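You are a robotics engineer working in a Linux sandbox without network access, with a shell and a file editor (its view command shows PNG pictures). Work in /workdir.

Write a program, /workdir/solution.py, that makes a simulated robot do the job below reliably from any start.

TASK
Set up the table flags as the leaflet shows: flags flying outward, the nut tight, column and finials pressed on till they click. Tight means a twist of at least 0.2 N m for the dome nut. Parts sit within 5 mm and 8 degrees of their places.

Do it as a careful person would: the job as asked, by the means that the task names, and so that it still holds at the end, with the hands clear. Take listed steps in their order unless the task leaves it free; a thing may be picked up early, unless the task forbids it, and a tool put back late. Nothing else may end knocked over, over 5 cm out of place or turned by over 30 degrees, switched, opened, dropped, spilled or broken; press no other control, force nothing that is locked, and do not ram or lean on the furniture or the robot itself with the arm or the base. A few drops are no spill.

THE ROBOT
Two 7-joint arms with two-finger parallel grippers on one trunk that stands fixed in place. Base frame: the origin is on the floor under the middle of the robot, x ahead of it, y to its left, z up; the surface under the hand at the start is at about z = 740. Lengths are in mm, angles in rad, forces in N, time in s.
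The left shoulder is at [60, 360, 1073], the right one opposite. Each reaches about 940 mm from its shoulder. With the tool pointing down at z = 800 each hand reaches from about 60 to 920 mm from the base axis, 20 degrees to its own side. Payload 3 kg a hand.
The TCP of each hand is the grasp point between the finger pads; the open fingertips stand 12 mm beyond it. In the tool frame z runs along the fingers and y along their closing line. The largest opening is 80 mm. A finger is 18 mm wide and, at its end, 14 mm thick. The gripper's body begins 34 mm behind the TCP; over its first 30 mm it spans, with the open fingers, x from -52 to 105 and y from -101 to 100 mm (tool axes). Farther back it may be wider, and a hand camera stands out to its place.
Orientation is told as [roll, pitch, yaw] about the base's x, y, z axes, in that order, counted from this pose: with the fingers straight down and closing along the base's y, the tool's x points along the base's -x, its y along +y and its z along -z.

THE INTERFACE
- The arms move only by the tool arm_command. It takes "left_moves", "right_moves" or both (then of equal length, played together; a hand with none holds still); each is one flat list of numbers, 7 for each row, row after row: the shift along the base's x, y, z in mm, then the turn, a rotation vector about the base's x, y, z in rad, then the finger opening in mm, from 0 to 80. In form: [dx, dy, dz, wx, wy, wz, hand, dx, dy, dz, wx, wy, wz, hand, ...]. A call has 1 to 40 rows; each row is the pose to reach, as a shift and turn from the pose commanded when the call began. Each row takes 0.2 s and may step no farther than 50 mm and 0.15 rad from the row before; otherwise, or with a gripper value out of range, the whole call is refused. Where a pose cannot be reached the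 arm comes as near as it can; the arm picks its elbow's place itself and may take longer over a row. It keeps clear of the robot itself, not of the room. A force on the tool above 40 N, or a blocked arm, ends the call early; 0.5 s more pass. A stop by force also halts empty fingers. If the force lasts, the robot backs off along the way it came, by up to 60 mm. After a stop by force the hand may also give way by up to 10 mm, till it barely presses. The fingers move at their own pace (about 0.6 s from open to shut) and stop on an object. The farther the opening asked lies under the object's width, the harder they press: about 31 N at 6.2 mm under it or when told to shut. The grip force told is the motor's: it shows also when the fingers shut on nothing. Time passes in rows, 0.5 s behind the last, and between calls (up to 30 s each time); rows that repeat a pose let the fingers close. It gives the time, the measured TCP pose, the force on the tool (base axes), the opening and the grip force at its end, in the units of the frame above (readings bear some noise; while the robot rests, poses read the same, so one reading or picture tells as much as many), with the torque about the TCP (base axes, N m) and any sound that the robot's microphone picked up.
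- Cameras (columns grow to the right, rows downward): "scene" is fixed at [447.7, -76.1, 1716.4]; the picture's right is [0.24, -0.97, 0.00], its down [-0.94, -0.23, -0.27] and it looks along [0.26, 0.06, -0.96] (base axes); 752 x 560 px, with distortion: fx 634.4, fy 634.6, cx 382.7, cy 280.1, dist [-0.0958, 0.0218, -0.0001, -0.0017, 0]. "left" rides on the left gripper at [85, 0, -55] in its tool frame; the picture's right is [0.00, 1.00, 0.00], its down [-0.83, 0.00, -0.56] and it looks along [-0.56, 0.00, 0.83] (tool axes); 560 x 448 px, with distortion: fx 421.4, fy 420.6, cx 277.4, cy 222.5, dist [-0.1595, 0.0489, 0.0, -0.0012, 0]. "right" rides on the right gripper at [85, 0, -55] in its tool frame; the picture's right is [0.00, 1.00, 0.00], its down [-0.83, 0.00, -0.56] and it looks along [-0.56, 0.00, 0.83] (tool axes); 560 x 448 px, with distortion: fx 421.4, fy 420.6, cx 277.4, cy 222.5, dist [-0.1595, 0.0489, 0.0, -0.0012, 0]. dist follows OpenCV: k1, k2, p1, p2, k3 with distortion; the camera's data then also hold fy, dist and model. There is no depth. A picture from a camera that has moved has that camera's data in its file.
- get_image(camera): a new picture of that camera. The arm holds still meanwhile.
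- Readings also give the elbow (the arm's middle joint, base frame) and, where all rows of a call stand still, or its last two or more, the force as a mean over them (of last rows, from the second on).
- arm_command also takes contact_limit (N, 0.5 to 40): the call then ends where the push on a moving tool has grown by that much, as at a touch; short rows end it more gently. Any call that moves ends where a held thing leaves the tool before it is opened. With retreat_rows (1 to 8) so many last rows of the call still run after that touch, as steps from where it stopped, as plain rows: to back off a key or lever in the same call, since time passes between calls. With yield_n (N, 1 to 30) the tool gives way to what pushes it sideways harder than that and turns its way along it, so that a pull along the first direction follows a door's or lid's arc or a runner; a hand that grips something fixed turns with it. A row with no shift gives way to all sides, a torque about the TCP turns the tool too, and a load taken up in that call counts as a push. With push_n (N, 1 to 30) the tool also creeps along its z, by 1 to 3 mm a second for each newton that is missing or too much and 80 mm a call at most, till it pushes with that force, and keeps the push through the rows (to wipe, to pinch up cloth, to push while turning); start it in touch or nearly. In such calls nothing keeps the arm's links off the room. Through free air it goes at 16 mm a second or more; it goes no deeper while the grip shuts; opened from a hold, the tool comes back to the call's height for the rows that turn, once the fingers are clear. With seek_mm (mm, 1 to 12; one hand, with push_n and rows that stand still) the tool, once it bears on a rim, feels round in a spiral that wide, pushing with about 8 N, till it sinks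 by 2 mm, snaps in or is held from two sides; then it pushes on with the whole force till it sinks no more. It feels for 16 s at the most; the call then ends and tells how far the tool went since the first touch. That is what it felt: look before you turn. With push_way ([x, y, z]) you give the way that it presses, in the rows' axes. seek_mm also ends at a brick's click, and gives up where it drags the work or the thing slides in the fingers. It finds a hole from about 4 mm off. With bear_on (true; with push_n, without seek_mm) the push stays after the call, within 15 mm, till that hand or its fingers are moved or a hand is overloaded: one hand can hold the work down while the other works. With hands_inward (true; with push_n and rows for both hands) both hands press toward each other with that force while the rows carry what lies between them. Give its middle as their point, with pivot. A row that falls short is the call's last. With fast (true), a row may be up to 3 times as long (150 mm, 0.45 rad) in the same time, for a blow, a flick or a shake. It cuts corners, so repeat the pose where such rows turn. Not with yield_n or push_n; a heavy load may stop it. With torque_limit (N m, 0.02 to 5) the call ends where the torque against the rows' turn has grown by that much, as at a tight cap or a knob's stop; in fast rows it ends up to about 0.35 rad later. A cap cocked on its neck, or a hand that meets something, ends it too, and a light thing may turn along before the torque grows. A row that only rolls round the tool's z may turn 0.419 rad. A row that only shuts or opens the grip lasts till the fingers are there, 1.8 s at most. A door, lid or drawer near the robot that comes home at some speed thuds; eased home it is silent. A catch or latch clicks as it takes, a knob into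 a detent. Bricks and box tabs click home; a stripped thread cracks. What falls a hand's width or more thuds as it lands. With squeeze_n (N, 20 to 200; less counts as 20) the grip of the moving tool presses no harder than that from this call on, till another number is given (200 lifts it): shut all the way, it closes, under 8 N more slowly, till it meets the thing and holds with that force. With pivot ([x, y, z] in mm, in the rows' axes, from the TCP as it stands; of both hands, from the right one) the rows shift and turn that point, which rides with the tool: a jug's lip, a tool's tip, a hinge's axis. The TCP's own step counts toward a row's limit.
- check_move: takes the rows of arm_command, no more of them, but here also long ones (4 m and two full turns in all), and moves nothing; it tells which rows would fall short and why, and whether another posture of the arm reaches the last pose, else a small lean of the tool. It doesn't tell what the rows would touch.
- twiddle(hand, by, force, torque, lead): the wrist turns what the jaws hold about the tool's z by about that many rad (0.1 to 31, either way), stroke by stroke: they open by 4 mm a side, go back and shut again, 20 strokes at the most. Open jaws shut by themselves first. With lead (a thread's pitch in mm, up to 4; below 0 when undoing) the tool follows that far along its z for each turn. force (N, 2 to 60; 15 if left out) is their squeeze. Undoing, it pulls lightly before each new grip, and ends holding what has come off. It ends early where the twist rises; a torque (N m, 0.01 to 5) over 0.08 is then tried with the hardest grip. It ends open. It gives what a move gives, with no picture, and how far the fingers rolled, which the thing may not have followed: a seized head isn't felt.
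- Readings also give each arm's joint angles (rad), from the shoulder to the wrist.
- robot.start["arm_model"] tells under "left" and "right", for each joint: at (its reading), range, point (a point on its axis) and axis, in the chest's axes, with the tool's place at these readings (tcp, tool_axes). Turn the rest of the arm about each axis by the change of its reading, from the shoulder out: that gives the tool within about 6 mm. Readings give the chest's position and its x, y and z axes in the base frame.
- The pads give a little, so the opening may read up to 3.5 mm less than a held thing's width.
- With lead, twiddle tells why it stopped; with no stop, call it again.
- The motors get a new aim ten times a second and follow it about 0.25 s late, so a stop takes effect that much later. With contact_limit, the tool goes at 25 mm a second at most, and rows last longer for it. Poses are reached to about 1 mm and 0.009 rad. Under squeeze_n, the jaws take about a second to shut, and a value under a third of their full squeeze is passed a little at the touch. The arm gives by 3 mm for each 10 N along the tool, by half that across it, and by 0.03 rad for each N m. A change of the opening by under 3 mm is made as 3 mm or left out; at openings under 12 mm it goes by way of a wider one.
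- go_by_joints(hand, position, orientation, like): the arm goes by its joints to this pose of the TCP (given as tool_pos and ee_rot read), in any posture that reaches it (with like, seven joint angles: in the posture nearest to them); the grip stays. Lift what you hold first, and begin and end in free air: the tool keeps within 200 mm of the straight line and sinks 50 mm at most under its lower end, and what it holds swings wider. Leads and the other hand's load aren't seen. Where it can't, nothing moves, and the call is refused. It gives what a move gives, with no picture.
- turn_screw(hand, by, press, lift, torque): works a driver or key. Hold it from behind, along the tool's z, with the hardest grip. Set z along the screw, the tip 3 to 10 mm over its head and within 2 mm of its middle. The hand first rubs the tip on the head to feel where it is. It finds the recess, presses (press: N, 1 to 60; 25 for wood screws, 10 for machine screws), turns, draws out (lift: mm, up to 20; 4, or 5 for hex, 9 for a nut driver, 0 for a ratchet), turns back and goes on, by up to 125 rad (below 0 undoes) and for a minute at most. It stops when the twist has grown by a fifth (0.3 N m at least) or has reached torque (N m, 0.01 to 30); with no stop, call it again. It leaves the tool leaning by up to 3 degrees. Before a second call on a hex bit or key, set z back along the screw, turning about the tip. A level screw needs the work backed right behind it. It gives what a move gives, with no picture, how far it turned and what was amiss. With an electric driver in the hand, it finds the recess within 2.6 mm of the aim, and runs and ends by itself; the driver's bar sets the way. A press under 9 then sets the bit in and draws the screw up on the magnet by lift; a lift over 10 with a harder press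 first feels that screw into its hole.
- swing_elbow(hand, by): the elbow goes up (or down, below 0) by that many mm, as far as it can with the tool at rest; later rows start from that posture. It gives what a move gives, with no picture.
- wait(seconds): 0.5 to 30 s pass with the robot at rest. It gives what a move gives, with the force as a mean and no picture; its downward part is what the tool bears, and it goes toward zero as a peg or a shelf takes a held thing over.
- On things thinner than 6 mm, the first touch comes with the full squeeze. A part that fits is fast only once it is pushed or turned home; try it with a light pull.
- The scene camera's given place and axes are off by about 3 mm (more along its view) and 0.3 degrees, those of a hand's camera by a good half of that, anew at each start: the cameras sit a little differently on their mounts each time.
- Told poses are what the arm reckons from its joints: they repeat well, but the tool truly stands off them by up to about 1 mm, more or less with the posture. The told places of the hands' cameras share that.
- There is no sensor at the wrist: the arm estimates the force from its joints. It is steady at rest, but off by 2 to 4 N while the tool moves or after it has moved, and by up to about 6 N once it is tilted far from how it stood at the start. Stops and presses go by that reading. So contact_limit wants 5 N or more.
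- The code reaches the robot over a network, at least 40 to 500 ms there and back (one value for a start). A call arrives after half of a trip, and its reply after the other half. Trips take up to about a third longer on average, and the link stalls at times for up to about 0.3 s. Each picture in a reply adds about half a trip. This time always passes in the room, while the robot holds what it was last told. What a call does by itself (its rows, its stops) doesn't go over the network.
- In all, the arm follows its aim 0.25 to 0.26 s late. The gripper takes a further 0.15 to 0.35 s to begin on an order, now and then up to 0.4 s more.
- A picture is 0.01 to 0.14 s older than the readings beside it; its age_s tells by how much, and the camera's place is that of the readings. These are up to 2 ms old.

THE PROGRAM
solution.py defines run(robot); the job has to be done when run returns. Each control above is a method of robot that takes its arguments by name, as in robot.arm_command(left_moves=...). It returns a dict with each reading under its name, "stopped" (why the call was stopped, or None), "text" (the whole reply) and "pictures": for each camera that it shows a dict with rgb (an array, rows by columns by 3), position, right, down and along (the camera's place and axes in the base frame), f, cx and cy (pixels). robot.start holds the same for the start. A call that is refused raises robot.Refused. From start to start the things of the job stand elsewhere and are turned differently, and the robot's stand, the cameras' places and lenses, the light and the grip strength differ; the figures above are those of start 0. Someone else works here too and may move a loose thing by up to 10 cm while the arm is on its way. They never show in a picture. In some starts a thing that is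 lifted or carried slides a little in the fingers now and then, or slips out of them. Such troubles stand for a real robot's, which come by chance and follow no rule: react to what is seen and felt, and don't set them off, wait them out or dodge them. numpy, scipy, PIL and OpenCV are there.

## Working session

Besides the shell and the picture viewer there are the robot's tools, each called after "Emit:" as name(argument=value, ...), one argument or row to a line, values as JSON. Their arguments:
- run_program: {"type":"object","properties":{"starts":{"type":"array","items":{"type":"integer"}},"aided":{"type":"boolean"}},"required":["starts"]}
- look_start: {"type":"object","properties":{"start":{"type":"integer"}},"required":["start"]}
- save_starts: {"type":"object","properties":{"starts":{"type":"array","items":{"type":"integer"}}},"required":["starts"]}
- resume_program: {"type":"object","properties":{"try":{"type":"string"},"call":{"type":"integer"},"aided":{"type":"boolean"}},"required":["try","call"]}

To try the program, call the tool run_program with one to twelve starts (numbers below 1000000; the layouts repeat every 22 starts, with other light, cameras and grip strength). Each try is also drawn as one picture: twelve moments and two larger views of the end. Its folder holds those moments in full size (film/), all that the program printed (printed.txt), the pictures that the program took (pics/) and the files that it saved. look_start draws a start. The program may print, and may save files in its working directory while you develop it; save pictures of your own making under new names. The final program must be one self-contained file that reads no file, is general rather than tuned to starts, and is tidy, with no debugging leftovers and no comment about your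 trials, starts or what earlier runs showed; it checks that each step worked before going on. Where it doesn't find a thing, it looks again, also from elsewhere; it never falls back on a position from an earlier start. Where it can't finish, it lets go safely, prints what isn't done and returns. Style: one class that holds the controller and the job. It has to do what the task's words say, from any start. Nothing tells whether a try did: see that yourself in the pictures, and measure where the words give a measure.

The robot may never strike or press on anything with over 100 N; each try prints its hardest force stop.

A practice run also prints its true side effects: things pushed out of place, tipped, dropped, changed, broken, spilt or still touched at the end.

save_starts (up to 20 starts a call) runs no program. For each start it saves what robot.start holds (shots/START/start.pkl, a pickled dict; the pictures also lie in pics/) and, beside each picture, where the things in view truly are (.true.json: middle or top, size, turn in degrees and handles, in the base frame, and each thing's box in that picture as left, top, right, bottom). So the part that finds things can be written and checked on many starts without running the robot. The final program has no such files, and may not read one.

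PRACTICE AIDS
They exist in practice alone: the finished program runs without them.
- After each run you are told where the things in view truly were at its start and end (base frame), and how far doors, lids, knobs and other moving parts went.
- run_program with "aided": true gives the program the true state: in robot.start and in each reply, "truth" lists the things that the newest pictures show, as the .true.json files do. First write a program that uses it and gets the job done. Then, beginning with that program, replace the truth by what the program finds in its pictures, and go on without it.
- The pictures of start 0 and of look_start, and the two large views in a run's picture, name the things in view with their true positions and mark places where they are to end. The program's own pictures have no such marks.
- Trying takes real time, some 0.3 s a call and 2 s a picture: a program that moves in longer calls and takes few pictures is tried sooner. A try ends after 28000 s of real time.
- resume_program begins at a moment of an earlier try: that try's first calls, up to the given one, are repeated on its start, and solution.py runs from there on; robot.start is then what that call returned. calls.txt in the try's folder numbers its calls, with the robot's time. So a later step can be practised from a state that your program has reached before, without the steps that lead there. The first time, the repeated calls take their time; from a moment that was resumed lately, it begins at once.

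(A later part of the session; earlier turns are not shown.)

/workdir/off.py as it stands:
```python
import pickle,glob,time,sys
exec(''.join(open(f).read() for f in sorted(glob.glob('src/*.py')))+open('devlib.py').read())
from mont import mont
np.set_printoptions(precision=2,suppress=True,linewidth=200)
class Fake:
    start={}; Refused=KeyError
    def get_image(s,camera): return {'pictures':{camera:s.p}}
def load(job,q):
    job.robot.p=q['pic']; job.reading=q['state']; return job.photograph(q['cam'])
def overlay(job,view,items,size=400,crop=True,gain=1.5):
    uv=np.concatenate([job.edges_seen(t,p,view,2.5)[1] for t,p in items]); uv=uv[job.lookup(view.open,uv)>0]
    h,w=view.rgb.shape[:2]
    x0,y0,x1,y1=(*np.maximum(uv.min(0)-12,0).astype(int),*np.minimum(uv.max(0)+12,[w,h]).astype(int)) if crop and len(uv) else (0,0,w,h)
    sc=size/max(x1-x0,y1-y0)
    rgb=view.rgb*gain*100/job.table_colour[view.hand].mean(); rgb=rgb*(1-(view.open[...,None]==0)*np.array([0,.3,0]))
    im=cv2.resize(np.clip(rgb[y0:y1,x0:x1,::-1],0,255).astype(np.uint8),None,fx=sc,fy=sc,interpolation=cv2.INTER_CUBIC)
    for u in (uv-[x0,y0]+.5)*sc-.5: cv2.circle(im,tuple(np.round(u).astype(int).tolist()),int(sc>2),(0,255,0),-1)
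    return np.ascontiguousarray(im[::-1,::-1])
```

```bash
cd /workdir && sed -n 365,425p runs/054_start241/log.txt | cut -c1-260
```

```text
    [396 p68 t1017] line_up(left, left flag, [0. 0. 0.]/0) -> [706.8  89.  906.1]/87 4.9s [-2.0, 0.0, -0.8] -0.01 10.8 37.9 [ 741.7  136.2 1068.5]
    [400 p70 t1025] feel(left, [ 709.4  125.3 1065.6]/108, 9) -> False  [1.2, -0.4, -0.1] -0.15 10.8 37.7 [ 709.1  124.5 1066.1]
    [401 p70 t1033] feel(left, [ 709.3  124.7 1062.7]/108, 9) -> False  [0.4, 1.5, 1.1] -0.04 10.8 38.3 [ 709.3  125.2 1062.2]
    [402 p70 t1034] feel(left, [ 709.3  124.2 1060.7]/108, 9) -> False  [-1.3, 1.2, -0.5] -0.03 10.8 37.8 [ 709.3  123.8 1061.4]
    [403 p70 t1035] feel(left, [ 709.1  122.5 1052.9]/108, 7, 1) -> False  [-1.0, 1.1, -0.3] -0.08 10.8 38.0 [ 709.   123.2 1052. ]
    [404 p70 t1038] feel(left, [707.8 104.9 974.9]/108, 7, 4) -> False  [1.2, 0.3, 0.8] -0.05 10.8 38.2 [708.6 104.1 975.6]
    [405 p70 t1043] feel(left, [707.7 103.5 968.5]/108, 7, 1) -> False  [1.8, 0.8, 4.5] -0.06 10.8 37.4 [707.2 104.4 970.7]
    [400 p70 t1025] lower(left, left flag, [706.8  89.  906.1]/87) -> 0.83  [1.8, 0.8, 4.5] -0.06 10.8 37.4 [707.2 104.4 970.7]
    [407 p71 t1045] refit_grip(left, left flag, [rec]) -> False 1.1s left flag s=0.57 err [0.1 1.1 0.5] -0.3 [1.8, 0.8, 4.5] -0.06 10.8 37.4 [707.4 104.8 970.5]
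[408 p71 t1048] let_go(left, 28, [ 708.1  114.  1011.5]/109)
    [408 p71 t1048] set_fingers(left, 28) -> None  [-0.3, 0.7, 0.3] -0.21 27.8 0.1 [707.2 104.7 969. ]
    [411 p72 t1052] refresh(left flag, [rec]) -> True  left flag s=0.52 err [ 0.7 -0.   0.6] -0.1
[411 p72 t1052] install(right flag)
[411 p72 t1052] pick(right flag, plan(right,4.8,tilt 0))
[411 p72 t1052] take_hold(right flag, plan(right,4.8,tilt 0))
    [414 p72 t1060] set_fingers(right, 28) -> None  [-0.8, 0.0, -0.7] 0.08 28.4 0.1 [ 379.3 -359.8 1089.9]
    [417 p73 t1066] refresh(right flag, [rec]) -> True  right flag s=0.44 err [-1.2 -2.   0.5] -1.0
    [417 p73 t1066] feel(right, [ 644.4 -134.8  837.5]/-118, 10, 4) -> False  [-1.8, 1.3, -2.8] 0.14 28.4 0.1 [ 644.8 -135.4  836.9]
    [419 p74 t1069] refresh(right flag, [rec,rec]) -> True  right flag s=0.43 err [-1.3 -1.9  0.5] -1.0
    [419 p74 t1069] feel(right, [ 644.3 -134.8  817.5]/-118, 10, 4) -> False  [-1.9, -0.8, -0.7] 0.17 28.4 0.1 [ 644.2 -134.6  818.1]
    [420 p74 t1072] set_fingers(right, 0) -> None  [-1.7, -0.9, -0.6] 0.16 10.8 38.3 [ 644.3 -134.6  818.2]
    [421 p74 t1073] feel(right, [ 644.3 -134.6  864.2]/-118, 20, 3) -> False  [-1.3, -0.3, -0.2] 0.12 10.5 37.9 [ 644.1 -134.5  864.2]
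[422 p74 t1077] insert(right, right flag, [-0.  0.  0.]/-0)
    [425 p75 t1083] refit_grip(right, right flag, [rec]) -> True 1.0s right flag s=0.59 err [-0.6 -1.8  3. ] -0.1 [-1.5, -1.5, -0.5] -0.08 10.5 37.7 [ 727.7  -92.9 1070.1]
    [428 p76 t1088] refit_grip(right, right flag, [rec]) -> True 1.7s right flag s=0.57 err [ 11.2  29.1 -32.7] 3.6 [-0.4, 0.0, -0.3] -0.06 10.5 37.6 [ 667.5  -64.1 1082.8]
    [428 p76 t1088] refit_grip(right, right flag, [rec]) -> False 1.4s right flag s=0.58 err [ 10.9  28.3 -32.4] 3.2 [-0.4, 0.0, -0.3] -0.06 10.5 37.6 [ 667.5  -64.1 1082.8]
    [428 p76 t1088] refresh(right pole, [rec,rec]) -> True  right pole s=0.28 err [ 0.1 -0.8 -0.6] 0.4
    [422 p74 t1077] line_up(right, right flag, [-0.  0.  0.]/-0) -> [698.1 -43.9 906.2]/-93 4.7s [-0.4, 0.0, -0.3] -0.06 10.5 37.6 [ 667.5  -64.1 1082.8]
   ! 429 ['right hand out of reach, approached as far as the arm can: row 16 (row 16: the arm is stretched; short by 4.0 mm and 0.052 rad)']
    [428 p76 t1088] feel(right, [ 702.7  -71.2 1092.8]/-112, 9) -> False  [-0.6, -0.3, -0.6] 0.23 10.5 38.1 [ 692.8  -69.1 1090. ]
   ! 430 ['right hand out of reach, approached as far as the arm can: row 2 (row 2: the arm is stretched; short by 5.0 mm and 0.052 rad)']
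    [429 p76 t1096] feel(right, [ 702.7  -70.5 1089.9]/-112, 9) -> False  [-1.8, -1.5, 0.9] 0.22 10.5 38.6 [ 692.7  -70.9 1089.7]
   ! 431 ['right hand out of reach, approached as far as the arm can: row 2 (row 2: the arm is stretched; short by 5.0 mm and 0.035 rad)']
    [430 p76 t1097] feel(right, [ 702.7  -70.1 1087.9]/-112, 9) -> False  [-0.2, 0.7, -0.2] 0.27 10.5 37.7 [ 691.2  -71.1 1088.5]
   ! 432 ['right hand out of reach, approached as far as the arm can: row 3 (row 3: the arm is stretched; short by 4.0 mm and 0.017 rad)']
    [431 p76 t1098] feel(right, [ 702.8  -68.3 1080.1]/-112, 7, 1) -> False  [-1.1, -0.5, -0.4] 0.25 10.5 38.2 [ 689.4  -71.7 1086.5]
   ! 433 ['right hand out of reach, approached as far as the arm can: row 6 (row 6: the arm is stretched; short by 4.0 mm and 0.0 rad)']
    [432 p76 t1100] feel(right, [ 703.6  -50.7 1002.1]/-112, 7, 4) -> False  [0.5, -0.3, 0.1] 0.16 10.5 38.4 [ 690.7  -68.4 1067.9]
   ! 434 ['right hand out of reach, approached as far as the arm can: row 9 (row 9: the arm is stretched; short by 3.0 mm and 0.0 rad)']
    [433 p76 t1102] feel(right, [703.7 -49.3 995.8]/-112, 7, 1) -> False  [-1.7, -0.4, 1.4] 0.27 10.5 38.1 [ 691.3  -66.3 1052.6]
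    [428 p76 t1088] lower(right, right flag, [698.1 -43.9 906.2]/-93) -> 56.92  [-1.7, -0.4, 1.4] 0.27 10.5 38.1 [ 691.3  -66.3 1052.6]
    [434 p76 t1104] press(right, right flag, [698.1 -43.9 906.2]/-93, 8) -> False  [-1.7, -1.1, 2.0] 0.28 10.5 37.9 [ 691.4  -57.2 1008.9]
    [465 p77 t1135] refit_grip(right, right flag, [rec]) -> False  right flag s=0.58 err [  2.6  11.8 -43.7] -2.1 [-1.7, -1.1, 2.0] 0.28 10.5 37.9 [ 691.6  -57.6 1008.7]
[465 p77 t1135] let_go(right, 28, [ 691.2  -66.8 1049.7]/-113)
   ! 466 ['heard: thud']
    [465 p77 t1135] set_fingers(right, 28) -> None  [-1.9, 0.7, 0.5] 0.3 28.5 0.1 [ 691.6  -57.7 1008.7]
   ! 467 ['heard: thud']
    [468 p78 t1140] refresh(right flag, [rec]) -> False 
PRINT the right flag is not in its place
[468 p78 t1140] survey()
[468 p78 t1140] sweep()
    [473 p78 t1152] set_fingers(left, 80) -> None  [0.2, 1.3, 1.6] -0.14 80.0 0.0 [ 509.8  299.5 1090.1]
    [476 p79 t1158] set_fingers(left, 80) -> None  [0.7, 1.2, -0.5] -0.25 80.0 0.0 [ 510.    69.6 1090.1]
    [479 p80 t1170] set_fingers(left, 80) -> None  [-2.7, 0.5, -0.3] -0.2 80.0 0.1 [ 789.9   71.1 1089.9]
    [481 p81 t1173] set_fingers(left, 80) -> None  [-0.5, -0.9, -0.6] -0.18 80.0 0.0 [ 790.1  270.3 1090.1]
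    [488 p82 t1191] set_fingers(right, 80) -> None  [-0.8, -1.3, -0.4] 0.17 80.0 0.0 [ 510.1 -300.5 1089.5]
    [491 p83 t1196] set_fingers(right, 80) -> None  [-1.8, -0.7, -1.6] 0.18 80.0 0.1 [ 509.7  -69.5 1090.5]
    [494 p84 t1209] set_fingers(right, 80) -> None  [-0.4, -0.2, -1.9] 0.11 80.0 0.0 [ 790.7  -70.9 1090.4]
    [496 p85 t1212] set_fingers(right, 80) -> None  [0.2, 1.2, -1.5] -0.09 80.0 0.0 [ 789.8 -270.1 1089.9]
    [497 p86 t1212] locate(leaflet, [rec,rec]) -> True 3.5s
    [497 p86 t1212] locate(base, [rec,rec]) -> True 4.1s base s=0.66 err [-0.5 -0.6 -0. ] -0.3
```

```bash
cd /workdir && cat src/f_look.py; cat ov.py; cat z1.py
```

```text
    # ------------------------------------------------------------------ keeping track

    def riders(self, thing):
        """The thing and all that stands on it."""
        return [thing] + [rider for t in self.known() if t.on is thing for rider in self.riders(t)]

    def move_to(self, thing, pose):
        """Notes a new pose of a thing, and so of all that stands on it."""
        if thing.pose is not None:
            for rider in self.riders(thing)[1:]:
                rider.pose = pose @ inv(thing.pose) @ rider.pose
        thing.pose = pose

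    def lose(self, thing, how):
        """Notes that a thing has to be looked for anew, and returns the mishap."""
        if self.holding(thing):
            self.held[self.holding(thing)] = thing.grip = None
        thing.lost_at, thing.moves = thing.pose, 0
        if thing.kind != "base":
            thing.pose, thing.on, thing.fitted = None, None, False
        return Mishap(f"the {thing.name} {how}")

    def seat(self, thing):
        """The part that a thing is put on, and its pose there."""
        hand, base = thing.name.split()[0], self.things["base"]
        if thing.kind == "pole":
            yoke = self.things["yoke"]
            flip = 180 * (yoke.pose[:3, 0] @ base.pose[:3, 0] * SIDE[hand] > 0)
            return yoke, yoke.pose @ turn(z=flip) @ POLE_SEAT
        if thing.kind in ("flag", "finial"):
            pole = self.things[hand + " pole"]
            outward = heading(-SIDE[hand] * base.pose[:3, 0] @ pole.pose[:3, :3])
            return pole, pole.pose @ turn(z=outward) @ shift(z=COLLAR_TOP if thing.kind == "flag" else POLE_SHOULDER)
        return base, base.pose @ BASE_SEATS[thing.kind]

    def storage(self, thing):
        """The pose of a pole, a flag or the sign in the holder that it comes in."""
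        hand = "left" if thing.kind == "sign" else thing.name.split()[0]
        places = {"pole": HOLDER_SOCKET[hand], "flag": HOLDER_PIN[hand], "sign": HOLDER_SLOT}
        return self.things[hand + " holder"].pose @ places[thing.kind]

    def due(self):
        """The part that is to be fitted next, or None."""
        return next((self.things[name] for name in STEPS if not self.things[name].fitted), None)

    def settle(self, thing, views, pose):
        """The score and the corrected pose of a thing that should be about there."""
        if thing.kind == "pole" and pose[2, 2] > 0.9:
            frame, near, freedom = pose @ shift(z=15), grid(rx=(4, 0.2), ry=(4, 0.2)), (0.7, 0.7, 0.001, 3, 3, 0.001)
        elif thing.kind == "flag" and pose[2, 2] > 0.9:
            frame, near, freedom = pose, grid(x=(4, 1), y=(4, 1), rz=(20, 1)), ON_TABLE
        else:
            frame, freedom = shift(*carry(pose, thing.middle)), ON_TABLE
            swing = 0 if thing.period == 1 and pose[2, 2] > 0.9 else min(8, 200 / thing.radius)
            near = grid(x=(5, 0.7), y=(5, 0.7), rz=(swing, swing / 4 or 1))
        start = self.best_nearby(thing, pose, views, frame, near)[1] @ inv(pose)
        parts = [(thing, start @ pose)] + [(t, start @ pose @ inv(thing.pose) @ t.pose) for t in self.known()
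                                           if t.on is thing and t.kind in ("column", "yoke")]
        pose = self.fit(parts, views, start @ frame, freedom) @ start @ pose
        return self.judge(thing, pose, views), pose

    def accept(self, thing, score, pose):
        """Notes the pose of a thing if its score is good enough, and tells whether it is."""
        thing.score = score
        if score > thing.enough:
            self.move_to(thing, pose)
            if self.holding(thing):
                thing.grip = inv(self.tool[self.holding(thing)]) @ pose
        return score > thing.enough

    def refresh(self, thing, views):
        """Corrects the pose of a thing, and tells whether the views show it."""
        return self.accept(thing, *self.settle(thing, views, thing.pose))

    def refit_grip(self, hand, thing, views):
        """Measures how the held thing sits in the fingers, and tells whether it has slid."""
        tool, grasp = self.tool[hand], inv(thing.taken)
        views = [altered(view, tool=tool, pose=tool @ self.mount[hand]) for view in views]
        firm = tool @ thing.taken
        frame = firm @ shift(*carry(grasp, [0, 0, 5.5])) @ turn(z=heading(grasp[:, 1]) - 90)
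        swivel = 8 if thing.kind == "flag" else 0.01
        sag = np.clip(carry(inv(frame) @ firm, thing.middle)[0], -16, 16)
        sunk = frame @ shift(z=-8) @ turn(y=sag) @ inv(frame) @ firm
        score, slid = self.hunt(thing, sunk, views, frame, (0.8, 0.1, 10, 0.2, 10 + abs(sag) / 2, swivel), 3)
        firm = self.best_nearby(thing, firm, views, frame, grid(rz=(swivel, 0.3)))[1]
        firm = self.fit([(thing, firm)], views, frame, (0.3, 0.2, 0.3, 0.5, 0.5, 0.3)) @ firm
        thing.score = self.judge(thing, firm, views)
        has_slid = score > thing.score + 0.1
        thing.grip = inv(tool) @ (slid if has_slid else firm)
        if has_slid:
            thing.taken, thing.score = thing.grip, score
        self.set_tool(hand, tool)
        return has_slid

    def sweep(self):
        """Views of the whole table from both hands, each time from somewhat different places."""
        views = []
        nearer, aside = ((0, 0), (40, -60), (0, 70))[self.sweeps % 3]
        self.sweeps += 1
        for hand in HANDS:
            taken = []
            for x, y, lean, yaw in SURVEY:
                place = shift(x + np.sign(lean) * nearer, (y + aside) * SIDE[hand], 1090)
                self.travel(hand, place @ turn(y=lean) @ turn(z=yaw) @ DOWN)
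                self.set_fingers(hand, 80)
                taken.append(self.photograph(hand))
            if hand not in self.table_colour:
                self.calibrate(hand, taken)
            views += taken
        return views

    def level_camera(self, hand, views):
        """Finds the camera's tilt about the pads from how its views disagree about the base and the holders."""
        def landing(view, mount, point):
            """Where a point seen in the view comes to lie, at its height, with another mount."""
            eye = view.tool @ mount
            ray = carry(eye @ inv(view.pose), point) - eye[:3, 3]
            return (eye[:3, 3] + ray * (point[2] - eye[2, 3]) / ray[2])[:2]

        views, axes = [view for view in views if view.hand == hand], MOUNT[:3, :2]
        mounts = [self.mount[hand]] + [turn(*axis) @ self.mount[hand] for axis in axes.T]
        rows = [np.c_[np.zeros(2), np.eye(2)]]
        for thing in (self.things[name] for name in ("base", "left holder", "right holder")):
            found = [(view, *self.settle(thing, [view], thing.pose))
                     for view in self.facing(thing, thing.pose, views, 0.6)]
            places = np.array([[landing(view, mount, carry(pose, [0, 0, 14])) for mount in mounts]
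                               for view, score, pose in found if score > 0.4])
            if len(places):
                rows += [place.T for place in places - places.mean(0)]
        rows = np.concatenate(rows)
        tilt = np.linalg.lstsq(rows[:, 1:] - rows[:, :1], -rows[:, 0], rcond=None)[0]
        self.mount[hand] = turn(*axes @ tilt) @ self.mount[hand]
        for view in views:
            view.pose = view.tool @ self.mount[hand]

    def views_of(self, point, distance, but=()):
        """Up to two views of a point, each from another side, by the hand that holds something if there is one."""
        options, views = [], []
        for hand in [hand for hand in HANDS if self.held[hand]] or HANDS:
            load = self.held[hand]
            points = self.obstacles([load])
            for yaw, lean, farther in product(range(0, 360, 30), (-15, 0, 15, 30), (0, 60, 120)):
                tool = turn(z=yaw) @ turn(y=lean) @ DOWN
                tool = shift(*point - carry(tool @ MOUNT, (distance + farther) * np.array([0, -0.12, 1]))) @ tool
                cost = self.strain(hand, tool) + abs(lean) / 20 + farther / 15
                cost += max(0, 50 - self.inland(tool[:3, 3])) / 5 if load else 0
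                view = Record(hand=hand, tool=tool, pose=tool @ MOUNT)
                if cost < np.inf and self.clearance(hand, tool, 80, points, load and (load.boxes, load.grip)) > 15 \
                        and self.in_sight(view, point[None], [load, *but])[0]:
                    options.append((cost, hand, yaw, tool))
        while options and len(views) < 2:
            _, hand, yaw, tool = min(options, key=first)
            self.travel(hand, tool)
            if not self.held[hand]:
                self.set_fingers(hand, 80)
            views.append(self.photograph(hand))
            options = [option for option in options if option[1] == hand and abs(wrap(option[2] - yaw)) >= 90]
        return views

    def locate(self, thing, views):
        """Finds a thing anywhere in the views, standing as it came, and tells whether it did."""
        hand = thing.name.split()[0]
        guesses, found = [] if thing.pose is None else [thing.pose], []
        if thing.kind in ("pole", "sign"):
            guesses.append(self.storage(thing))
        elif thing.kind == "leaflet":
            found = self.search(thing, views, around=shift(1200) @ turn(z=-90), reach=500, swing=35)
        elif thing.kind == "flag":
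            found = self.search(thing, views, shift(z=12))
        elif thing.kind != "holder":
            found = self.search(thing, views)
        elif thing.pose is None:
            pin = self.things[hand + " flag"].pose
            guesses.append(self.best_nearby(thing, pin @ inv(HOLDER_PIN[hand]), views, pin, grid(rz=(30, 1)))[1])
        else:
            found = self.search(thing, views, around=thing.pose, reach=130, swing=30)
        return self.accept(thing, *best_of(found + [self.settle(thing, views, pose) for pose in guesses]))

    def find_again(self, thing, views):
        """Finds a lost part, on its seat or wherever and however it lies, and tells whether it did."""
        seated = self.settle(thing, views, self.seat(thing)[1]) if thing is self.due() else (0, None)
        found = self.search_fallen(thing, views, around=thing.lost_at, reach=200)
        if thing.kind in ("pole", "flag", "sign"):
            found.append(self.settle(thing, views, self.storage(thing)))
        if best_of(found + [seated])[0] < 1.5 * thing.enough:
            found += self.search_fallen(thing, views)
        score, pose = best_of(found)
        if seated[0] > max(score, 1.5 * thing.enough):
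            thing.on, thing.fitted = self.seat(thing)[0], thing.kind not in CLICKING
            return self.accept(thing, seated[0], seated[1] @ shift(z=0 if thing.fitted else 2))
        if pose is not None and (pose[2, 2] < 0.99 or thing.kind in TIP_SPOTS):
            thing.pose = pose
            close = self.views_of(carry(pose, thing.middle), 120 + thing.radius, [thing])
            thing.pose, views = None, close if len(close) > 1 else views + close
            found = self.search_fallen(thing, views, LEANS if thing.kind in TIP_SPOTS else (), [pose],
                                       around=pose @ shift(*thing.middle), reach=thing.radius)
            score, pose = best_of(found)
        if score and thing.kind == "nut":
            pose = self.tell_tilt(thing, pose, views)
        if score and thing.period == 1:
            pose = pose @ turn(z=heading(pose[2]))
        elif score:
            pose = shift(z=np.clip(-self.ground_gap(carry(pose, thing.points)), 0, 3)) @ pose
        return self.accept(thing, 1.3 * score, pose)

    def tell_tilt(self, nut, pose, views):
        """The pose of a fallen nut that is about there. Its outline is nearly a ball's, so its hole counts extra."""
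        def scores(guess, seen, moves=SAME[None]):
            from_below = [view for view in seen if carry(inv(guess), view.pose[:3, 3])[2] < -30]
            return self.edge_scores(nut, guess, seen, moves) * (1 + self.edge_scores(hole, guess, from_below, moves))

        hole, centre = altered(nut, solids=nut.solids[2:3]), shift(*carry(pose, 7 * UP))
        coarse, shifts = [self.shrunk(view, 3) for view in views], motion(grid(x=(4, 1), y=(4, 1), z=(6, 1)))
        rough, found = [], [((1.12 if pose[2, 2] > 0.99 else 1) * scores(pose, views)[0], pose)]
        for roll in range(0, 181, 18):
            for yaw in np.linspace(0, 360, int(30 * np.sin(np.radians(roll))) + 1, endpoint=False):
                guess = centre @ turn(z=yaw) @ turn(x=roll) @ shift(z=-7)
                lowest = carry(guess, nut.points)[:, 2].min() + shifts[:, 2, 3]
                near = scores(guess, coarse, shifts) * (lowest > TABLE - 3)
                rough.append((near.max(), shifts[near.argmax()] @ guess))
        for _, guess in sorted(rough, key=first, reverse=True)[:16]:
            guess = self.fit([(nut, guess)], views, centre, (2, 2, 2, 8, 8, 8)) @ guess
            found.append((scores(guess, views)[0] * self.has_room(nut, shift(z=1) @ guess), guess))
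        return best_of(found)[1]

    def narrowing(self, pole, pose, views):
        """How much the upper end of a pole at this pose looks unlike the shaft next to it, as only its tip does."""
        changes = [0.85]  # halfway between those of tip and foot
        for view in views:
            patch = carry(turn(z=heading(carry(inv(pose), view.pose[:3, 3]))), grid(y=(2.8, 0.4), z=(3, 1))[:, :3])
            points = carry(pose @ shift(z=POLE_SHOULDER), np.r_[patch + 5 * UP, patch - 7 * UP])
            pixels = self.project(view, points)
            if self.lookup(view.open, pixels).all() and self.in_sight(view, points, [pole]).all():
                end, shaft = np.split(self.lookup(view.tones, pixels), 2)
                changes.append(norm(end - shaft, axis=1).mean())
        return np.mean(changes)

    def tell_ends(self, pole):
        """Looks closely at both ends of a fallen pole, and notes which of them is its tip."""
        poses = pole.pose, pole.pose @ END_FOR_END["pole"]
        views = [view for pose in poses for view in self.views_of(carry(pose, POLE_SHOULDER * UP), 180, [pole])]
        pole.pose = max(poses, key=lambda pose: self.narrowing(pole, pose, views))

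    def refresh_stand(self, views):
        """Corrects the poses of the fitted parts, from the bottom up."""
        for thing in (self.things[name] for name in STEPS):
            if thing.fitted:
                thing.pose = self.seat(thing)[1]
                if thing.kind not in ("column", "nut"):
                    self.refresh(thing, views)

    def look_at_stand(self):
        """Looks at the base from close by, and corrects its pose and those of the parts on it."""
        base = self.things["base"]
        top = max(carry(t.pose, t.points)[:, 2].max() for t in self.riders(base)) - TABLE
        views = self.views_of(carry(base.pose, 0.45 * top * UP), 200 + 0.5 * top, self.riders(base))
        if not self.locate(base, views):
            raise self.lose(base, "is not to be seen")
        self.refresh_stand(views)

    def locate_all(self, kinds, views):
        """Locates the loose things of these kinds; parts that have gone are noted as lost."""
        for kind, thing in product(kinds, self.things.values()):
            if thing.kind != kind or thing.fitted or (kind in RESTS and thing.lost_at is not None):
                continue
            was_known = kind in RESTS and thing.pose is not None
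            if was_known and self.refresh(thing, views) and thing.score > 1.6 * thing.enough:
                continue
            if was_known:
                self.lose(thing, "is not where it was")
            elif not self.locate(thing, views) and (thing.pose is None or kind == "base"):
                raise Mishap(f"the {thing.name} is not to be seen")

    def survey(self):
        """Looks over the table and finds everything."""
        views = self.sweep()
        if self.site is None:
            self.measure_table(views)
            self.locate_all(("leaflet", "base", "flag", "holder"), views)
            for hand in HANDS:
                self.level_camera(hand, views)
        self.locate_all(("leaflet", "base"), views)
        self.refresh_stand(views)
        self.locate_all(("holder", "flag", "pole", "sign", "yoke", "finial", "nut", "column"), views)
        for thing in self.things.values():
            if thing.pose is not None or self.find_again(thing, views):
                thing.lost_at = None
from off import *
# usage: ov.py RUN ids [names] : overlays with the poses as they stood at the next picture
def setup(d):
    P=pickle.load(open(d+'/pics.pkl','rb')); f=Fake(); f.start=P[0]['state']; job=FlagStandJob(f)
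    V=[load(job,q) for q in P[:8]]
    for h in HANDS: job.calibrate(h,[v for v in V if v.hand==h])
    return job,P,V
def at(job,P,i,nxt=1):
    q=P[i]; v=load(job,q); n=P[min(max(i+nxt,8),len(P)-1)]
    for k,t in job.things.items(): t.pose=(q if k in(q['held'],n['held']) else n)['poses'][k]
    for k,t in job.things.items():
        if t.pose is None: t.pose=q['poses'][k]
    return v
if __name__=='__main__':
    d=glob.glob('runs/'+sys.argv[1]+'*')[-1]; job,P,V=setup(d); ims=[]
    for x in eval(sys.argv[2]):
        i,names=(x,None) if isinstance(x,int) else (x[0],x[1:])
        v=at(job,P,i); im=overlay(job,v,[(t,t.pose) for t in job.known() if not names or t.name in names],int(sys.argv[4]),bool(names),1.3)
        cv2.putText(im,f"{i} {P[i]['tag']}",(4,14),0,.5,(0,255,255)); ims.append(im)
    mont(ims,int(sys.argv[3]),'v/a.png')
from off import *
def state(d,i=8):
    P=pickle.load(open(d+'/pics.pkl','rb')); f=Fake(); f.start=P[0]['state']; job=FlagStandJob(f)
    for k,t in job.things.items(): t.pose=P[i]['poses'][k]
    job.corner=np.array([501.,-350]); return job,P
if __name__=='__main__':
  for d in sorted(glob.glob('runs/0[34]*')):
    if int(d.split('start')[1])%22!=5 or not glob.glob(d+'/pics.pkl'): continue
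    try: job,P=state(d)
    except IndexError: continue
    T=job.things; L=[t for q in P[:8] for t in q['truth'] or [] if t['name']=='leaflet' and t['centre'][1]<300][:1]
    print(d,P[0]['state']['chest position'],'leaf',T['leaflet'].pose[:2,3].round(1),round(heading(T['leaflet'].pose[:,0]),1),[(t['centre'][:2],t['yaw']) for t in L],'col',T['column'].pose[:2,3].round(1),round(heading(T['column'].pose[:,0])%90),'pole',carry(T['left pole'].pose,190*UP)[:2].round(1),round(job.fetching_cost(T['column']),1))
```

```bash
cd /workdir && cat src/a_head.py; cat devrun.py
```

```text
"""Sets up the table flag stand as its leaflet shows.

Lengths are in mm, angles in degrees unless a name says otherwise, and poses are 4x4 matrices
in the robot's base frame. Things are found by fitting their shapes to the edges in pictures.
"""
from collections import Counter
from contextlib import contextmanager
from functools import partial
from itertools import product
from types import SimpleNamespace as Record

import cv2
import numpy as np
from numpy.linalg import inv, norm
from scipy.spatial import KDTree
from scipy.spatial.distance import cdist
from scipy.spatial.transform import Rotation

TABLE = 740.0
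HANDS = ("left", "right")
SIDE = {"left": 1, "right": -1}
OTHER = {"left": "right", "right": "left"}
UP = np.array([0.0, 0.0, 1.0])
SAME = np.eye(4)


def shift(x=0.0, y=0.0, z=0.0):
    pose = np.eye(4)
    pose[:3, 3] = x, y, z
    return pose


def turn(x=0.0, y=0.0, z=0.0):
    """The turn by a rotation vector."""
    return motion([0, 0, 0, x, y, z])


def motion(six):
    """Poses from rows of a shift and a rotation vector."""
    six = np.asarray(six, float)
    pose = np.tile(SAME, six.shape[:-1] + (1, 1))
    pose[..., :3, :3] = Rotation.from_rotvec(six[..., 3:], degrees=True).as_matrix()
    pose[..., :3, 3] = six[..., :3]
    return pose


def rotation_vector(pose):
    return Rotation.from_matrix(pose[..., :3, :3]).as_rotvec(degrees=True)


def carry(pose, points):
    """The points as moved by a pose, or by each of a stack of poses."""
    if pose.ndim == 3:
        return points @ pose[:, :3, :3].transpose(0, 2, 1) + pose[:, None, :3, 3]
    return np.asarray(points, float) @ pose[:3, :3].T + pose[:3, 3]


def altered(record, **changes):
    return Record(**{**vars(record), **changes})


def first(items):
    return items[0]


def best_of(found):
    """The best of some scores and poses."""
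    return max(found, key=first, default=(0, None))


def heading(vector):
    return np.degrees(np.arctan2(vector[1], vector[0]))


def wrap(angle):
    return (angle + 180) % 360 - 180


def unit(vectors):
    return vectors / np.maximum(norm(vectors, axis=-1, keepdims=True), 1e-9)


def spread(points, count):
    """So many of the points, far apart."""
    chosen, gaps = [], norm(points - points.mean(0), axis=1)
    for _ in range(int(count)):
        chosen.append(points[gaps.argmax()])
        gaps = np.minimum(gaps, norm(points - chosen[-1], axis=1))
    return np.array(chosen)


def grid(**spans):
    """All small motions with the named coordinates within (reach, step)."""
    axes = []
    for name in ("x", "y", "z", "rx", "ry", "rz"):
        reach, step = spans.get(name, (0, 1))
        axes.append(np.arange(-round(reach / step), round(reach / step) + 1) * float(step))
    return np.stack(np.meshgrid(*axes, indexing="ij"), -1).reshape(-1, 6)


# The hand: the tool pointing down, the camera's mount, and the straight edges of an open pad.
DOWN = turn(y=180)
MOUNT = shift(85, 0, -55) @ turn(y=-34.216) @ turn(z=90)
PAD_EDGES = np.array([[[9, 42, 9.39], [9, 48, 9.55]], [[9, 49.28, 8.5], [9, 49.36, -4]],
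                      [[7, 48.34, -5.5], [-7, 48.33, -5.5]], [[-9, 47.5, -5.32], [-9, 42, -5.16]]])

# Boxes round the left hand (the right one is its mirror image) and balls round its wrist, in the tool's frame.
HAND_BOXES = np.array([[[-22, -104, -60], [22, 104, -34]], [[-32, -104, -100], [32, 104, -60]],
                       [[-52, -16, -66], [-20, 16, -34]], [[66, -18, -88], [112, 18, -40]],
                       [[20, -18, -100], [90, 18, -60]], [[-35, 0, -150], [35, 92, -100]],
                       [[-20, -85, -126], [20, 0, -100]]], float)
WRIST_BALLS = np.array([[0, 0, z] for z in (-120, -150, -180, -210, -250)], float)
SHOULDER = {h: np.array([60.0, 360 * SIDE[h], 1073]) for h in HANDS}
UPPER_ARM, FOREARM, FOREARM_CRANK, WRIST_BACK, WRIST_ASIDE = 326.6, 392.8, 12.1, 207, 88
PARK = {h: shift(380, 360 * SIDE[h], 1090) @ DOWN for h in HANDS}
UNWIND = {h: shift(232) @ PARK[h] for h in HANDS}  # where the upper arm stands upright
UNWOUND = np.array([0, 0, 0, 2.02, 0, 1.12, 0])  # the joint angles there, in rad
SURVEY = ((510, 300, 10, 0), (510, 70, 10, 0), (790, 70, -27, 180), (790, 270, -27, 180))  # x, y, lean, yaw

# Pictures: the mix of channels in which edges are sought, the slope of a faint edge, how a loose thing may move, and
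# the score from which the shiny parts count as seen.
TONES = np.array([[0.33, 0.34, 0.33], [0.9, 0, -0.9], [0.5, -1, 0.5]], np.float32).T
FAINT = 0.3
ON_TABLE = (20, 20, 0.001, 0.001, 0.001, 20)
LEAST_SCORE = {"column": 0.13, "nut": 0.13, "pole": 0.2}

# The kit: where parts sit on the base, whose front is its -y side, and on the holders.
STEPS = ("column", "yoke", "nut", "left pole", "right pole", "left flag", "right flag", "left finial", "right finial",
         "sign")
BASE_SEATS = {"column": shift(0, 12, 18), "yoke": shift(0, 12, 63), "nut": shift(0, 12, 75), "sign": shift(0, -34, 18)}
POLE_SEAT = shift(44.8, 0, 5.6) @ turn(y=12)  # on the yoke
COLLAR_TOP, POLE_SHOULDER = 100.0, 178.0
HOLDER_SOCKET = {h: shift(45 * SIDE[h], 48, 12) for h in HANDS}
HOLDER_PIN = {h: shift(50 * SIDE[h], -5, 12) @ turn(z=90 + 90 * SIDE[h]) for h in HANDS}
HOLDER_SLOT = shift(0, -52, 12)
CLICKING = ("column", "finial")
PERIOD = {"column": 90, "yoke": 180, "sign": 180, "nut": 1, "finial": 1, "pole": 1}  # turns that leave a shape as it is

# How each kind of part is held and put in: where it is gripped, the opening on the way to it, how far above its seat
# it can first touch, and under which height it has gone in.
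HANDLING = {"base": Record(spot=(0, 12, 26), opening=26),
            "column": Record(spot=(0, 0, 31.5), opening=36, mouth=14, home=7),
            "yoke": Record(spot=(0, 0, 8), opening=36, mouth=21, home=4),
            "nut": Record(spot=(0, 0, 8), opening=41, mouth=9, home=7.5),
            "pole": Record(spot=(0, 0, 160), opening=22, mouth=34, home=15),
            "flag": Record(spot=(0, 0, 60), opening=28, mouth=90, home=15),
            "finial": Record(spot=(0, 0, 9.5), opening=29, mouth=12, home=6),
            "sign": Record(spot=(0, 0, 35.5), opening=22, mouth=11, home=6)}
OTHER_SPOTS = {"yoke": [(1, shift(-16)), (1, shift(8))], "finial": [(4, shift(z=4.5))], "sign": [(8, shift(-31))]}
TIP_SPOTS = {"column": [(shift(z=40), [0]), (shift(z=55), [0]), (shift(z=64.5), range(0, 90, 3))],
             "nut": [(shift(z=13), (0, 5, 10))],
             "yoke": [(POLE_SEAT @ shift(z=27), range(0, 360, 20))], "finial": [(shift(z=19), (0, 5, 10))]}
PLAY = {"yoke": Record(angle=1.7, spot=(50, 0, 35), opening=36, shut=15),
        "flag": Record(angle=4, spot=(42, 0, 75), opening=76, shut=4)}  # how a part is turned back into line
TRIALS = ((0, 0), (1.3, 0), (-1.3, 0), (0, 1.3), (0, -1.3), (0, 0), (2.7, 0), (-2.7, 0), (4.4, 0), (-4.4, 0),
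          (1.5, 1.5), (-1.5, -1.5), (6.3, 0), (-6.3, 0))  # along and across the pads

# Fallen parts: the turns about x and z in which they come to rest, the flat one first; the turn end for end after which
# they look much the same; where they are gripped from the side, how far the fingertips reach past that spot, and the
# shifts and skews of the spot that do for moving them about.
RESTS = {"column": [(90, 0), (0, 0)], "yoke": [(93, 0), (45, 0), (0, 0)], "finial": [(91, 0), (0, 0)],
         "nut": [(roll, 0) for roll in (90, 126, 161, 180, 0)],
         "pole": [(roll, 0) for roll in (92, 88, 99, 81, 108, 72)],
         "flag": [*product((90, -90), (-2, -20, 20)), *product((0, 30, -30, 55, -55), [0])],
         "sign": [(roll, 0) for roll in (90, 108, 72, 45, 0)]}
LEANS = [(roll, 0) for roll in (22, 45, 67, 108, 153, 180)]
END_FOR_END = {kind: shift(z=2 * waist) @ turn(x=180) for kind, waist in
               {"column": 22.3, "yoke": 6, "nut": 5.9, "pole": 94, "flag": 37.5, "finial": 14.5, "sign": 18}.items()}
ACROSS, FACES = turn(y=-90), [turn(z=180) @ turn(x=a) for a in (90, -90)]
SKEWS = (-45, -25, 25, 45)
LYING = {"column": Record(spots=[shift(z=9) @ ACROSS], reach=7, shifts=(-12, 15, 38), skews=(*SKEWS, 90)),
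         "yoke": Record(spots=[POLE_SEAT @ shift(z=18) @ turn(z=a) @ ACROSS for a in (90, -90)], reach=6.5, shifts=[16],
                        skews=[90]),
         "nut": Record(spots=[shift(z=-4) @ ACROSS], reach=8, shifts=(10, 20), skews=(-25, 25, 90)),
         "pole": Record(spots=[shift(z=94) @ ACROSS], reach=5.3, shifts=(-75, -50, -25, 25, 50, 75), skews=SKEWS),
         "flag": Record(spots=[shift(70, 0, 37.5) @ face for face in FACES], reach=3, shifts=(-25, 35, 70), skews=()),
         "finial": Record(spots=[shift(z=-4) @ ACROSS], reach=5.5, shifts=(12, 24), skews=(*SKEWS, 90)),
         "sign": Record(spots=[turn(z=a) @ shift(36, 0, 18) @ face for a in (0, 180) for face in FACES], reach=2.7,
                        shifts=(-6, 18, 36), skews=SKEWS)}
THREAD = 2190  # the nut's turn from the top of its thread down
TWIST, LEAST_TWIST = 0.3, 0.25  # the N m that it is tightened with, the latter where the fingers slide round it
STAND_HANDLE, NUT_OPENING = shift(0, 12, 88.5), 33.5  # where the whole stand is gripped, and what just clears the nut
BRUSH = -3  # the least gap to plan with, as the arm is a little slimmer than its boxes and balls
LOW, HIGH = TABLE + 64, 1300  # the tool stays under these heights, with the base and otherwise

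Mishap = RuntimeError  # a step went wrong, and the table has to be looked at again


class FlagStandJob:
    """The controller of the two arms and the job that they do."""

    def __init__(self, robot):
        self.robot = robot
        self.setbacks = Mishap, ValueError, robot.Refused
        self.opening = {h: 80.0 for h in HANDS}  # as asked for
        self.gripped = {h: 80.0 for h in HANDS}  # as the fingers came to rest
        self.offset = {h: np.zeros(3) for h in HANDS}  # from told tool places to those of the cameras
        self.mount = {h: MOUNT for h in HANDS}
        self.held = {h: None for h in HANDS}
        self.tool, self.table_colour = {}, {}
        self.things = self.make_things()
        self.corner = None  # of the table, at the front right
        self.site = None  # where the base is to stand
        self.giver = None  # the hand that holds a part out to the other, with the points that it takes up
        self.balked = []  # poses of the tool in which a grip has failed
        self.turned, self.tight = 0, False  # the nut
        self.sweeps = 0
        self.reading, self.heard, self.idle = None, "", 0.0
        self.note(robot.start)

import pickle, time, traceback
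np.set_printoptions(precision=1, suppress=True, linewidth=200)
class Spy:
    def __init__(s, robot):
        s.r = robot; s.start = robot.start; s.Refused = robot.Refused; s.n = 0; s.truth = robot.start.get('truth')
    def __getattr__(s, name):
        def call(**k):
            s.n += 1; r = getattr(s.r, name)(**k); s.last = r
            if 'truth' in r and name == 'get_image': s.truth = r['truth']
            ex = [x[:170] for x in r['text'].split('\n') if name != 'get_image' and not x.startswith(('left_', 'right_', 'chest', 'time', 'left joints', 'right joints', 'stops so far'))]
            if ex: log('   !', s.n, ex)
            return r
        return call
LOG = open('log.txt', 'w')
def log(*a): print(*a, file=LOG, flush=True)
_print = print
def print(*a, **k):
    _print(*a, **k)
    if not k: log('PRINT', *a)
def brief(a):
    if isinstance(a, Record): return getattr(a, 'name', None) or (f"plan({a.hand},{a.cost:.1f},tilt {np.degrees(np.arccos(np.clip(-a.grasp[2,2],-1,1))):.0f})" if hasattr(a, 'grasp') else 'rec')
    if isinstance(a, np.ndarray) and a.shape == (4, 4): return f"{a[:3,3]}/{heading(a[:,0]):.0f}"
    if isinstance(a, (list, tuple)): return '[' + ','.join(brief(x) for x in a[:2]) + ']'
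    if isinstance(a, float): return f'{a:.2f}'
    return str(a)[:40]
class Dev(FlagStandJob):
    pics = []; tag = ''
    def photograph(self, hand):
        v = super().photograph(hand)
        self.pics.append(dict(tag=self.tag, cam=hand, pic=self.robot.last['pictures'][hand], truth=self.robot.last.get('truth'), call=self.robot.n,
                              state={k: x for k, x in self.reading.items() if k not in ('pictures', 'truth', 'arm_model')},
                              poses={n: t.pose for n, t in self.things.items()}, held=self.held[hand] and self.held[hand].name))
        v.n = len(self.pics) - 1
        return v
    def errors(self, things):
        tp = true_poses(self.robot.truth); out = []
        for t in things:
            if t.pose is None or t.kind == 'leaflet': continue
            c = np.array(CENTRES[t.kind]); T = true_of(tp, t.name, t.pose)
            if T is not None and norm(carry(t.pose, c) - carry(T, c)) < 150:
                p = max(t.period, 1e-3); out.append(f"{t.name} s={t.score:.2f} err {carry(t.pose, c) - carry(T, c)} {(heading(t.pose[:,0]) - heading(T[:,0]) + p / 2) % p - p / 2:.1f}")
        return out
def traced(name, after):
    f = getattr(FlagStandJob, name)
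    def g(self, *a, **k):
        head = f"[{self.robot.n} p{len(self.pics)} t{self.reading['time']:.0f}] {name}({', '.join(map(brief, a))})"
        if not after: log(head); self.tag = name + ' ' + ' '.join(brief(x) for x in a if isinstance(x, Record))
        t = time.process_time(); r = f(self, *a, **k); t = time.process_time() - t
        if after:
            h = a[0] if a and isinstance(a[0], str) and a[0] in HANDS else None
            log('   ', head, '->', brief(r), f'{t:.1f}s' if t > 1 else '', *self.errors([x for x in a if isinstance(x, Record) and hasattr(x, 'kind')] if name.startswith(('re','loc','find')) else []),
                *([self.reading[h + '_force'], self.reading[h + '_moment'][2], self.reading[h + '_width'], self.reading[h + '_gripper_force'], self.tool[h][:3, 3]] if h else []))
        return r
    setattr(Dev, name, g)
for n in 'sweep survey pick put_down set_aside install insert place_base screw_on let_go look_at_stand hold_out withdraw straighten lay_down tighten views_of move_stand take_hold'.split():
    if hasattr(FlagStandJob, n): traced(n, False)
for n in 'refresh refit_grip refit_seat locate find_again feel lower press roll line_up choose_site set_fingers narrowing'.split():
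    if hasattr(FlagStandJob, n): traced(n, True)
def run(robot):
    job = Dev(Spy(robot))
    try: job.run()
    except Exception as e: log(traceback.format_exc()); print('FAILED', repr(e))
    finally:
        log('cpu', time.process_time()); pickle.dump(job.pics, open('pics.pkl', 'wb'))
```

```bash
cd /workdir && cat src/e_move.py
```

```text
    # ------------------------------------------------------------------- moving

    def set_tool(self, hand, tool):
        self.tool[hand] = tool
        if self.held[hand]:
            self.move_to(self.held[hand], tool @ self.held[hand].grip)

    def note(self, reply):
        """Takes in the readings of a reply."""
        self.reading = reply
        self.heard += "".join(line for line in reply["text"].splitlines() if line.startswith("heard"))
        for hand in HANDS:
            tool = shift(*reply[hand + "_tool_pos"] + self.offset[hand])
            tool[:3, :3] = Rotation.from_euler("xyz", reply[hand + "_ee_rot"]).as_matrix()
            self.set_tool(hand, tool @ DOWN)

    def send(self, hand, poses, **options):
        """Moves the tool through the poses, a row each, and tells whether something stopped it."""
        start = self.tool[hand]
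        rows = [[*(pose - start)[:3, 3], *np.radians(rotation_vector(pose @ inv(start))), self.opening[hand]]
                for pose in poses]
        self.note(self.robot.arm_command(**{hand + "_moves": np.ravel(rows).tolist()}, **options))
        if self.held[hand]:
            self.check_hold(hand, self.held[hand])
        return bool(self.reading["stopped"])

    def check_hold(self, hand, thing):
        """Makes sure that the held thing has neither left the fingers nor slid through them to its thin end."""
        width = self.reading[hand + "_width"]
        if width < 2.5 or "left the tool" in str(self.reading["stopped"]):
            raise self.lose(thing, "slipped out of the fingers")
        if width < 0.7 * self.gripped[hand] and thing.kind != "base":
            slid = np.clip(6 - carry(thing.grip, thing.points)[:, 2].min(), 0, 35)
            thing.grip = thing.taken = shift(z=slid) @ thing.grip
            self.gripped[hand], thing.tries = width, max(thing.tries, 2)
            self.feel(hand, self.tool[hand] @ shift(z=-slid), 15, 4)
            raise Mishap(f"the {thing.name} hangs by its end")

    def glide(self, hand, goal, pace=1.0):
        """Moves straight to a pose, easing in and out."""
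        at, length, angle = self.way(hand, self.tool[hand], goal)
        rows = max(length / 28, angle / 4.8, np.sqrt(length) / 2) / pace
        legs = int(rows // 38) + 1
        eased = 0.5 - 0.5 * np.cos(np.linspace(0, np.pi, int(rows / legs) + 3)[1:])
        for leg in range(legs):
            drift = self.tool[hand] @ inv(at(leg / legs))
            if self.send(hand, [drift @ at((leg + share) / legs) for share in eased]):
                raise Mishap(f"the {hand} arm was stopped on its way")
        if norm((self.tool[hand] - goal)[:3, 3]) > 12:
            raise Mishap(f"the {hand} arm fell short")

    def feel(self, hand, goal, limit=7, step=2.0):
        """Moves slowly to a pose nearby, and tells whether it touched something on the way."""
        at, length, angle = self.way(hand, self.tool[hand], goal)
        rows = int(min(max(length / step, angle / 3), 39)) + 1
        return self.send(hand, [at((i + 1) / rows) for i in range(rows)], contact_limit=limit)

    def set_fingers(self, hand, opening):
        if opening != self.opening[hand]:
            self.opening[hand] = opening
            self.send(hand, [self.tool[hand]] * 2)
            self.gripped[hand] = self.reading[hand + "_width"]

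    def travel(self, hand, goal, ceiling=HIGH, opening=None):
        """Takes the hand to a pose round all known things, after parking the other hand."""
        other = OTHER[hand]
        if goal is not PARK[hand] and not self.giver and norm((self.tool[other] - PARK[other])[:3, 3]) > 20:
            self.park(other)
        thing = self.held[hand]
        if opening is not None:
            self.set_fingers(hand, opening)
        route = partial(self.route, hand, self.tool[hand], goal, self.reading[hand + "_width"], self.obstacles([thing]),
                        thing and (thing.boxes, thing.grip), ceiling)
        path = (thing and route(inside=60)) or route()
        if path is None:
            raise Mishap(f"the {hand} arm has no free way")
        for pose in path:
            while (share := self.mind_forearm(hand, pose)) < 1:
                self.glide(hand, self.way(hand, self.tool[hand], pose)[0](share), 0.7)
            self.glide(hand, pose, 0.7 if thing else 1)

    def park(self, hand):
        """Takes a hand out of the way, and its arm back to its first posture."""
        self.travel(hand, PARK[hand])
        if self.joints(hand)[1] > 0:
            self.glide(hand, UNWIND[hand])
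            self.take_posture(hand, UNWOUND)
            self.glide(hand, PARK[hand])
        self.align_arm(hand)

    def joints(self, hand):
        return np.array(self.reading[hand + "_joint angles"])

    def take_posture(self, hand, joints):
        self.note(self.robot.go_by_joints(hand=hand, position=self.reading[hand + "_tool_pos"],
                                          orientation=self.reading[hand + "_ee_rot"], like=joints.tolist()))

    def align_arm(self, hand):
        """Swings the elbow, with the tool at rest, into the posture that the plans go by."""
        for _ in range(15):
            miss = np.radians(self.posture(hand, self.tool[hand]).roll) - self.joints(hand)[6]
            if abs(miss) < 0.015:
                return
            swing = np.linalg.svd(self.linkage(hand, self.joints(hand))[1])[2][6]
            self.take_posture(hand, self.joints(hand) + swing * np.clip(miss / swing[6], -0.3, 0.3))

    def mind_forearm(self, hand, goal):
        """Aligns the arm if the way to a pose calls for that, and returns which share of the way is clear then."""
        if self.clear_share(hand, goal) > 1:
            return 1
        self.align_arm(hand)
        return self.clear_share(hand, goal)

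    def withdraw(self, hand):
        """Takes a hand that points sideways back to its parking place."""
        self.glide(hand, self.tool[hand] @ shift(z=-60), 0.6)
        self.glide(hand, shift(*PARK[hand][:3, 3] - self.tool[hand][:3, 3]) @ self.tool[hand] @ shift(z=110))
        self.glide(hand, PARK[hand])
        self.park(hand)

    def push(self, hand, axis):
        """With what force the tool presses against the axis."""
        return np.dot(self.reading[hand + "_force"], axis)
```

```bash
cd /workdir && export OMP_NUM_THREADS=1 OPENBLAS_NUM_THREADS=1 && python ov.py 054_start241 "[(73,'right flag'),(74,'right flag'),(75,'right flag'),(76,'right flag'),73,74,75,76]" 4 420
```

```text
(no output)
```

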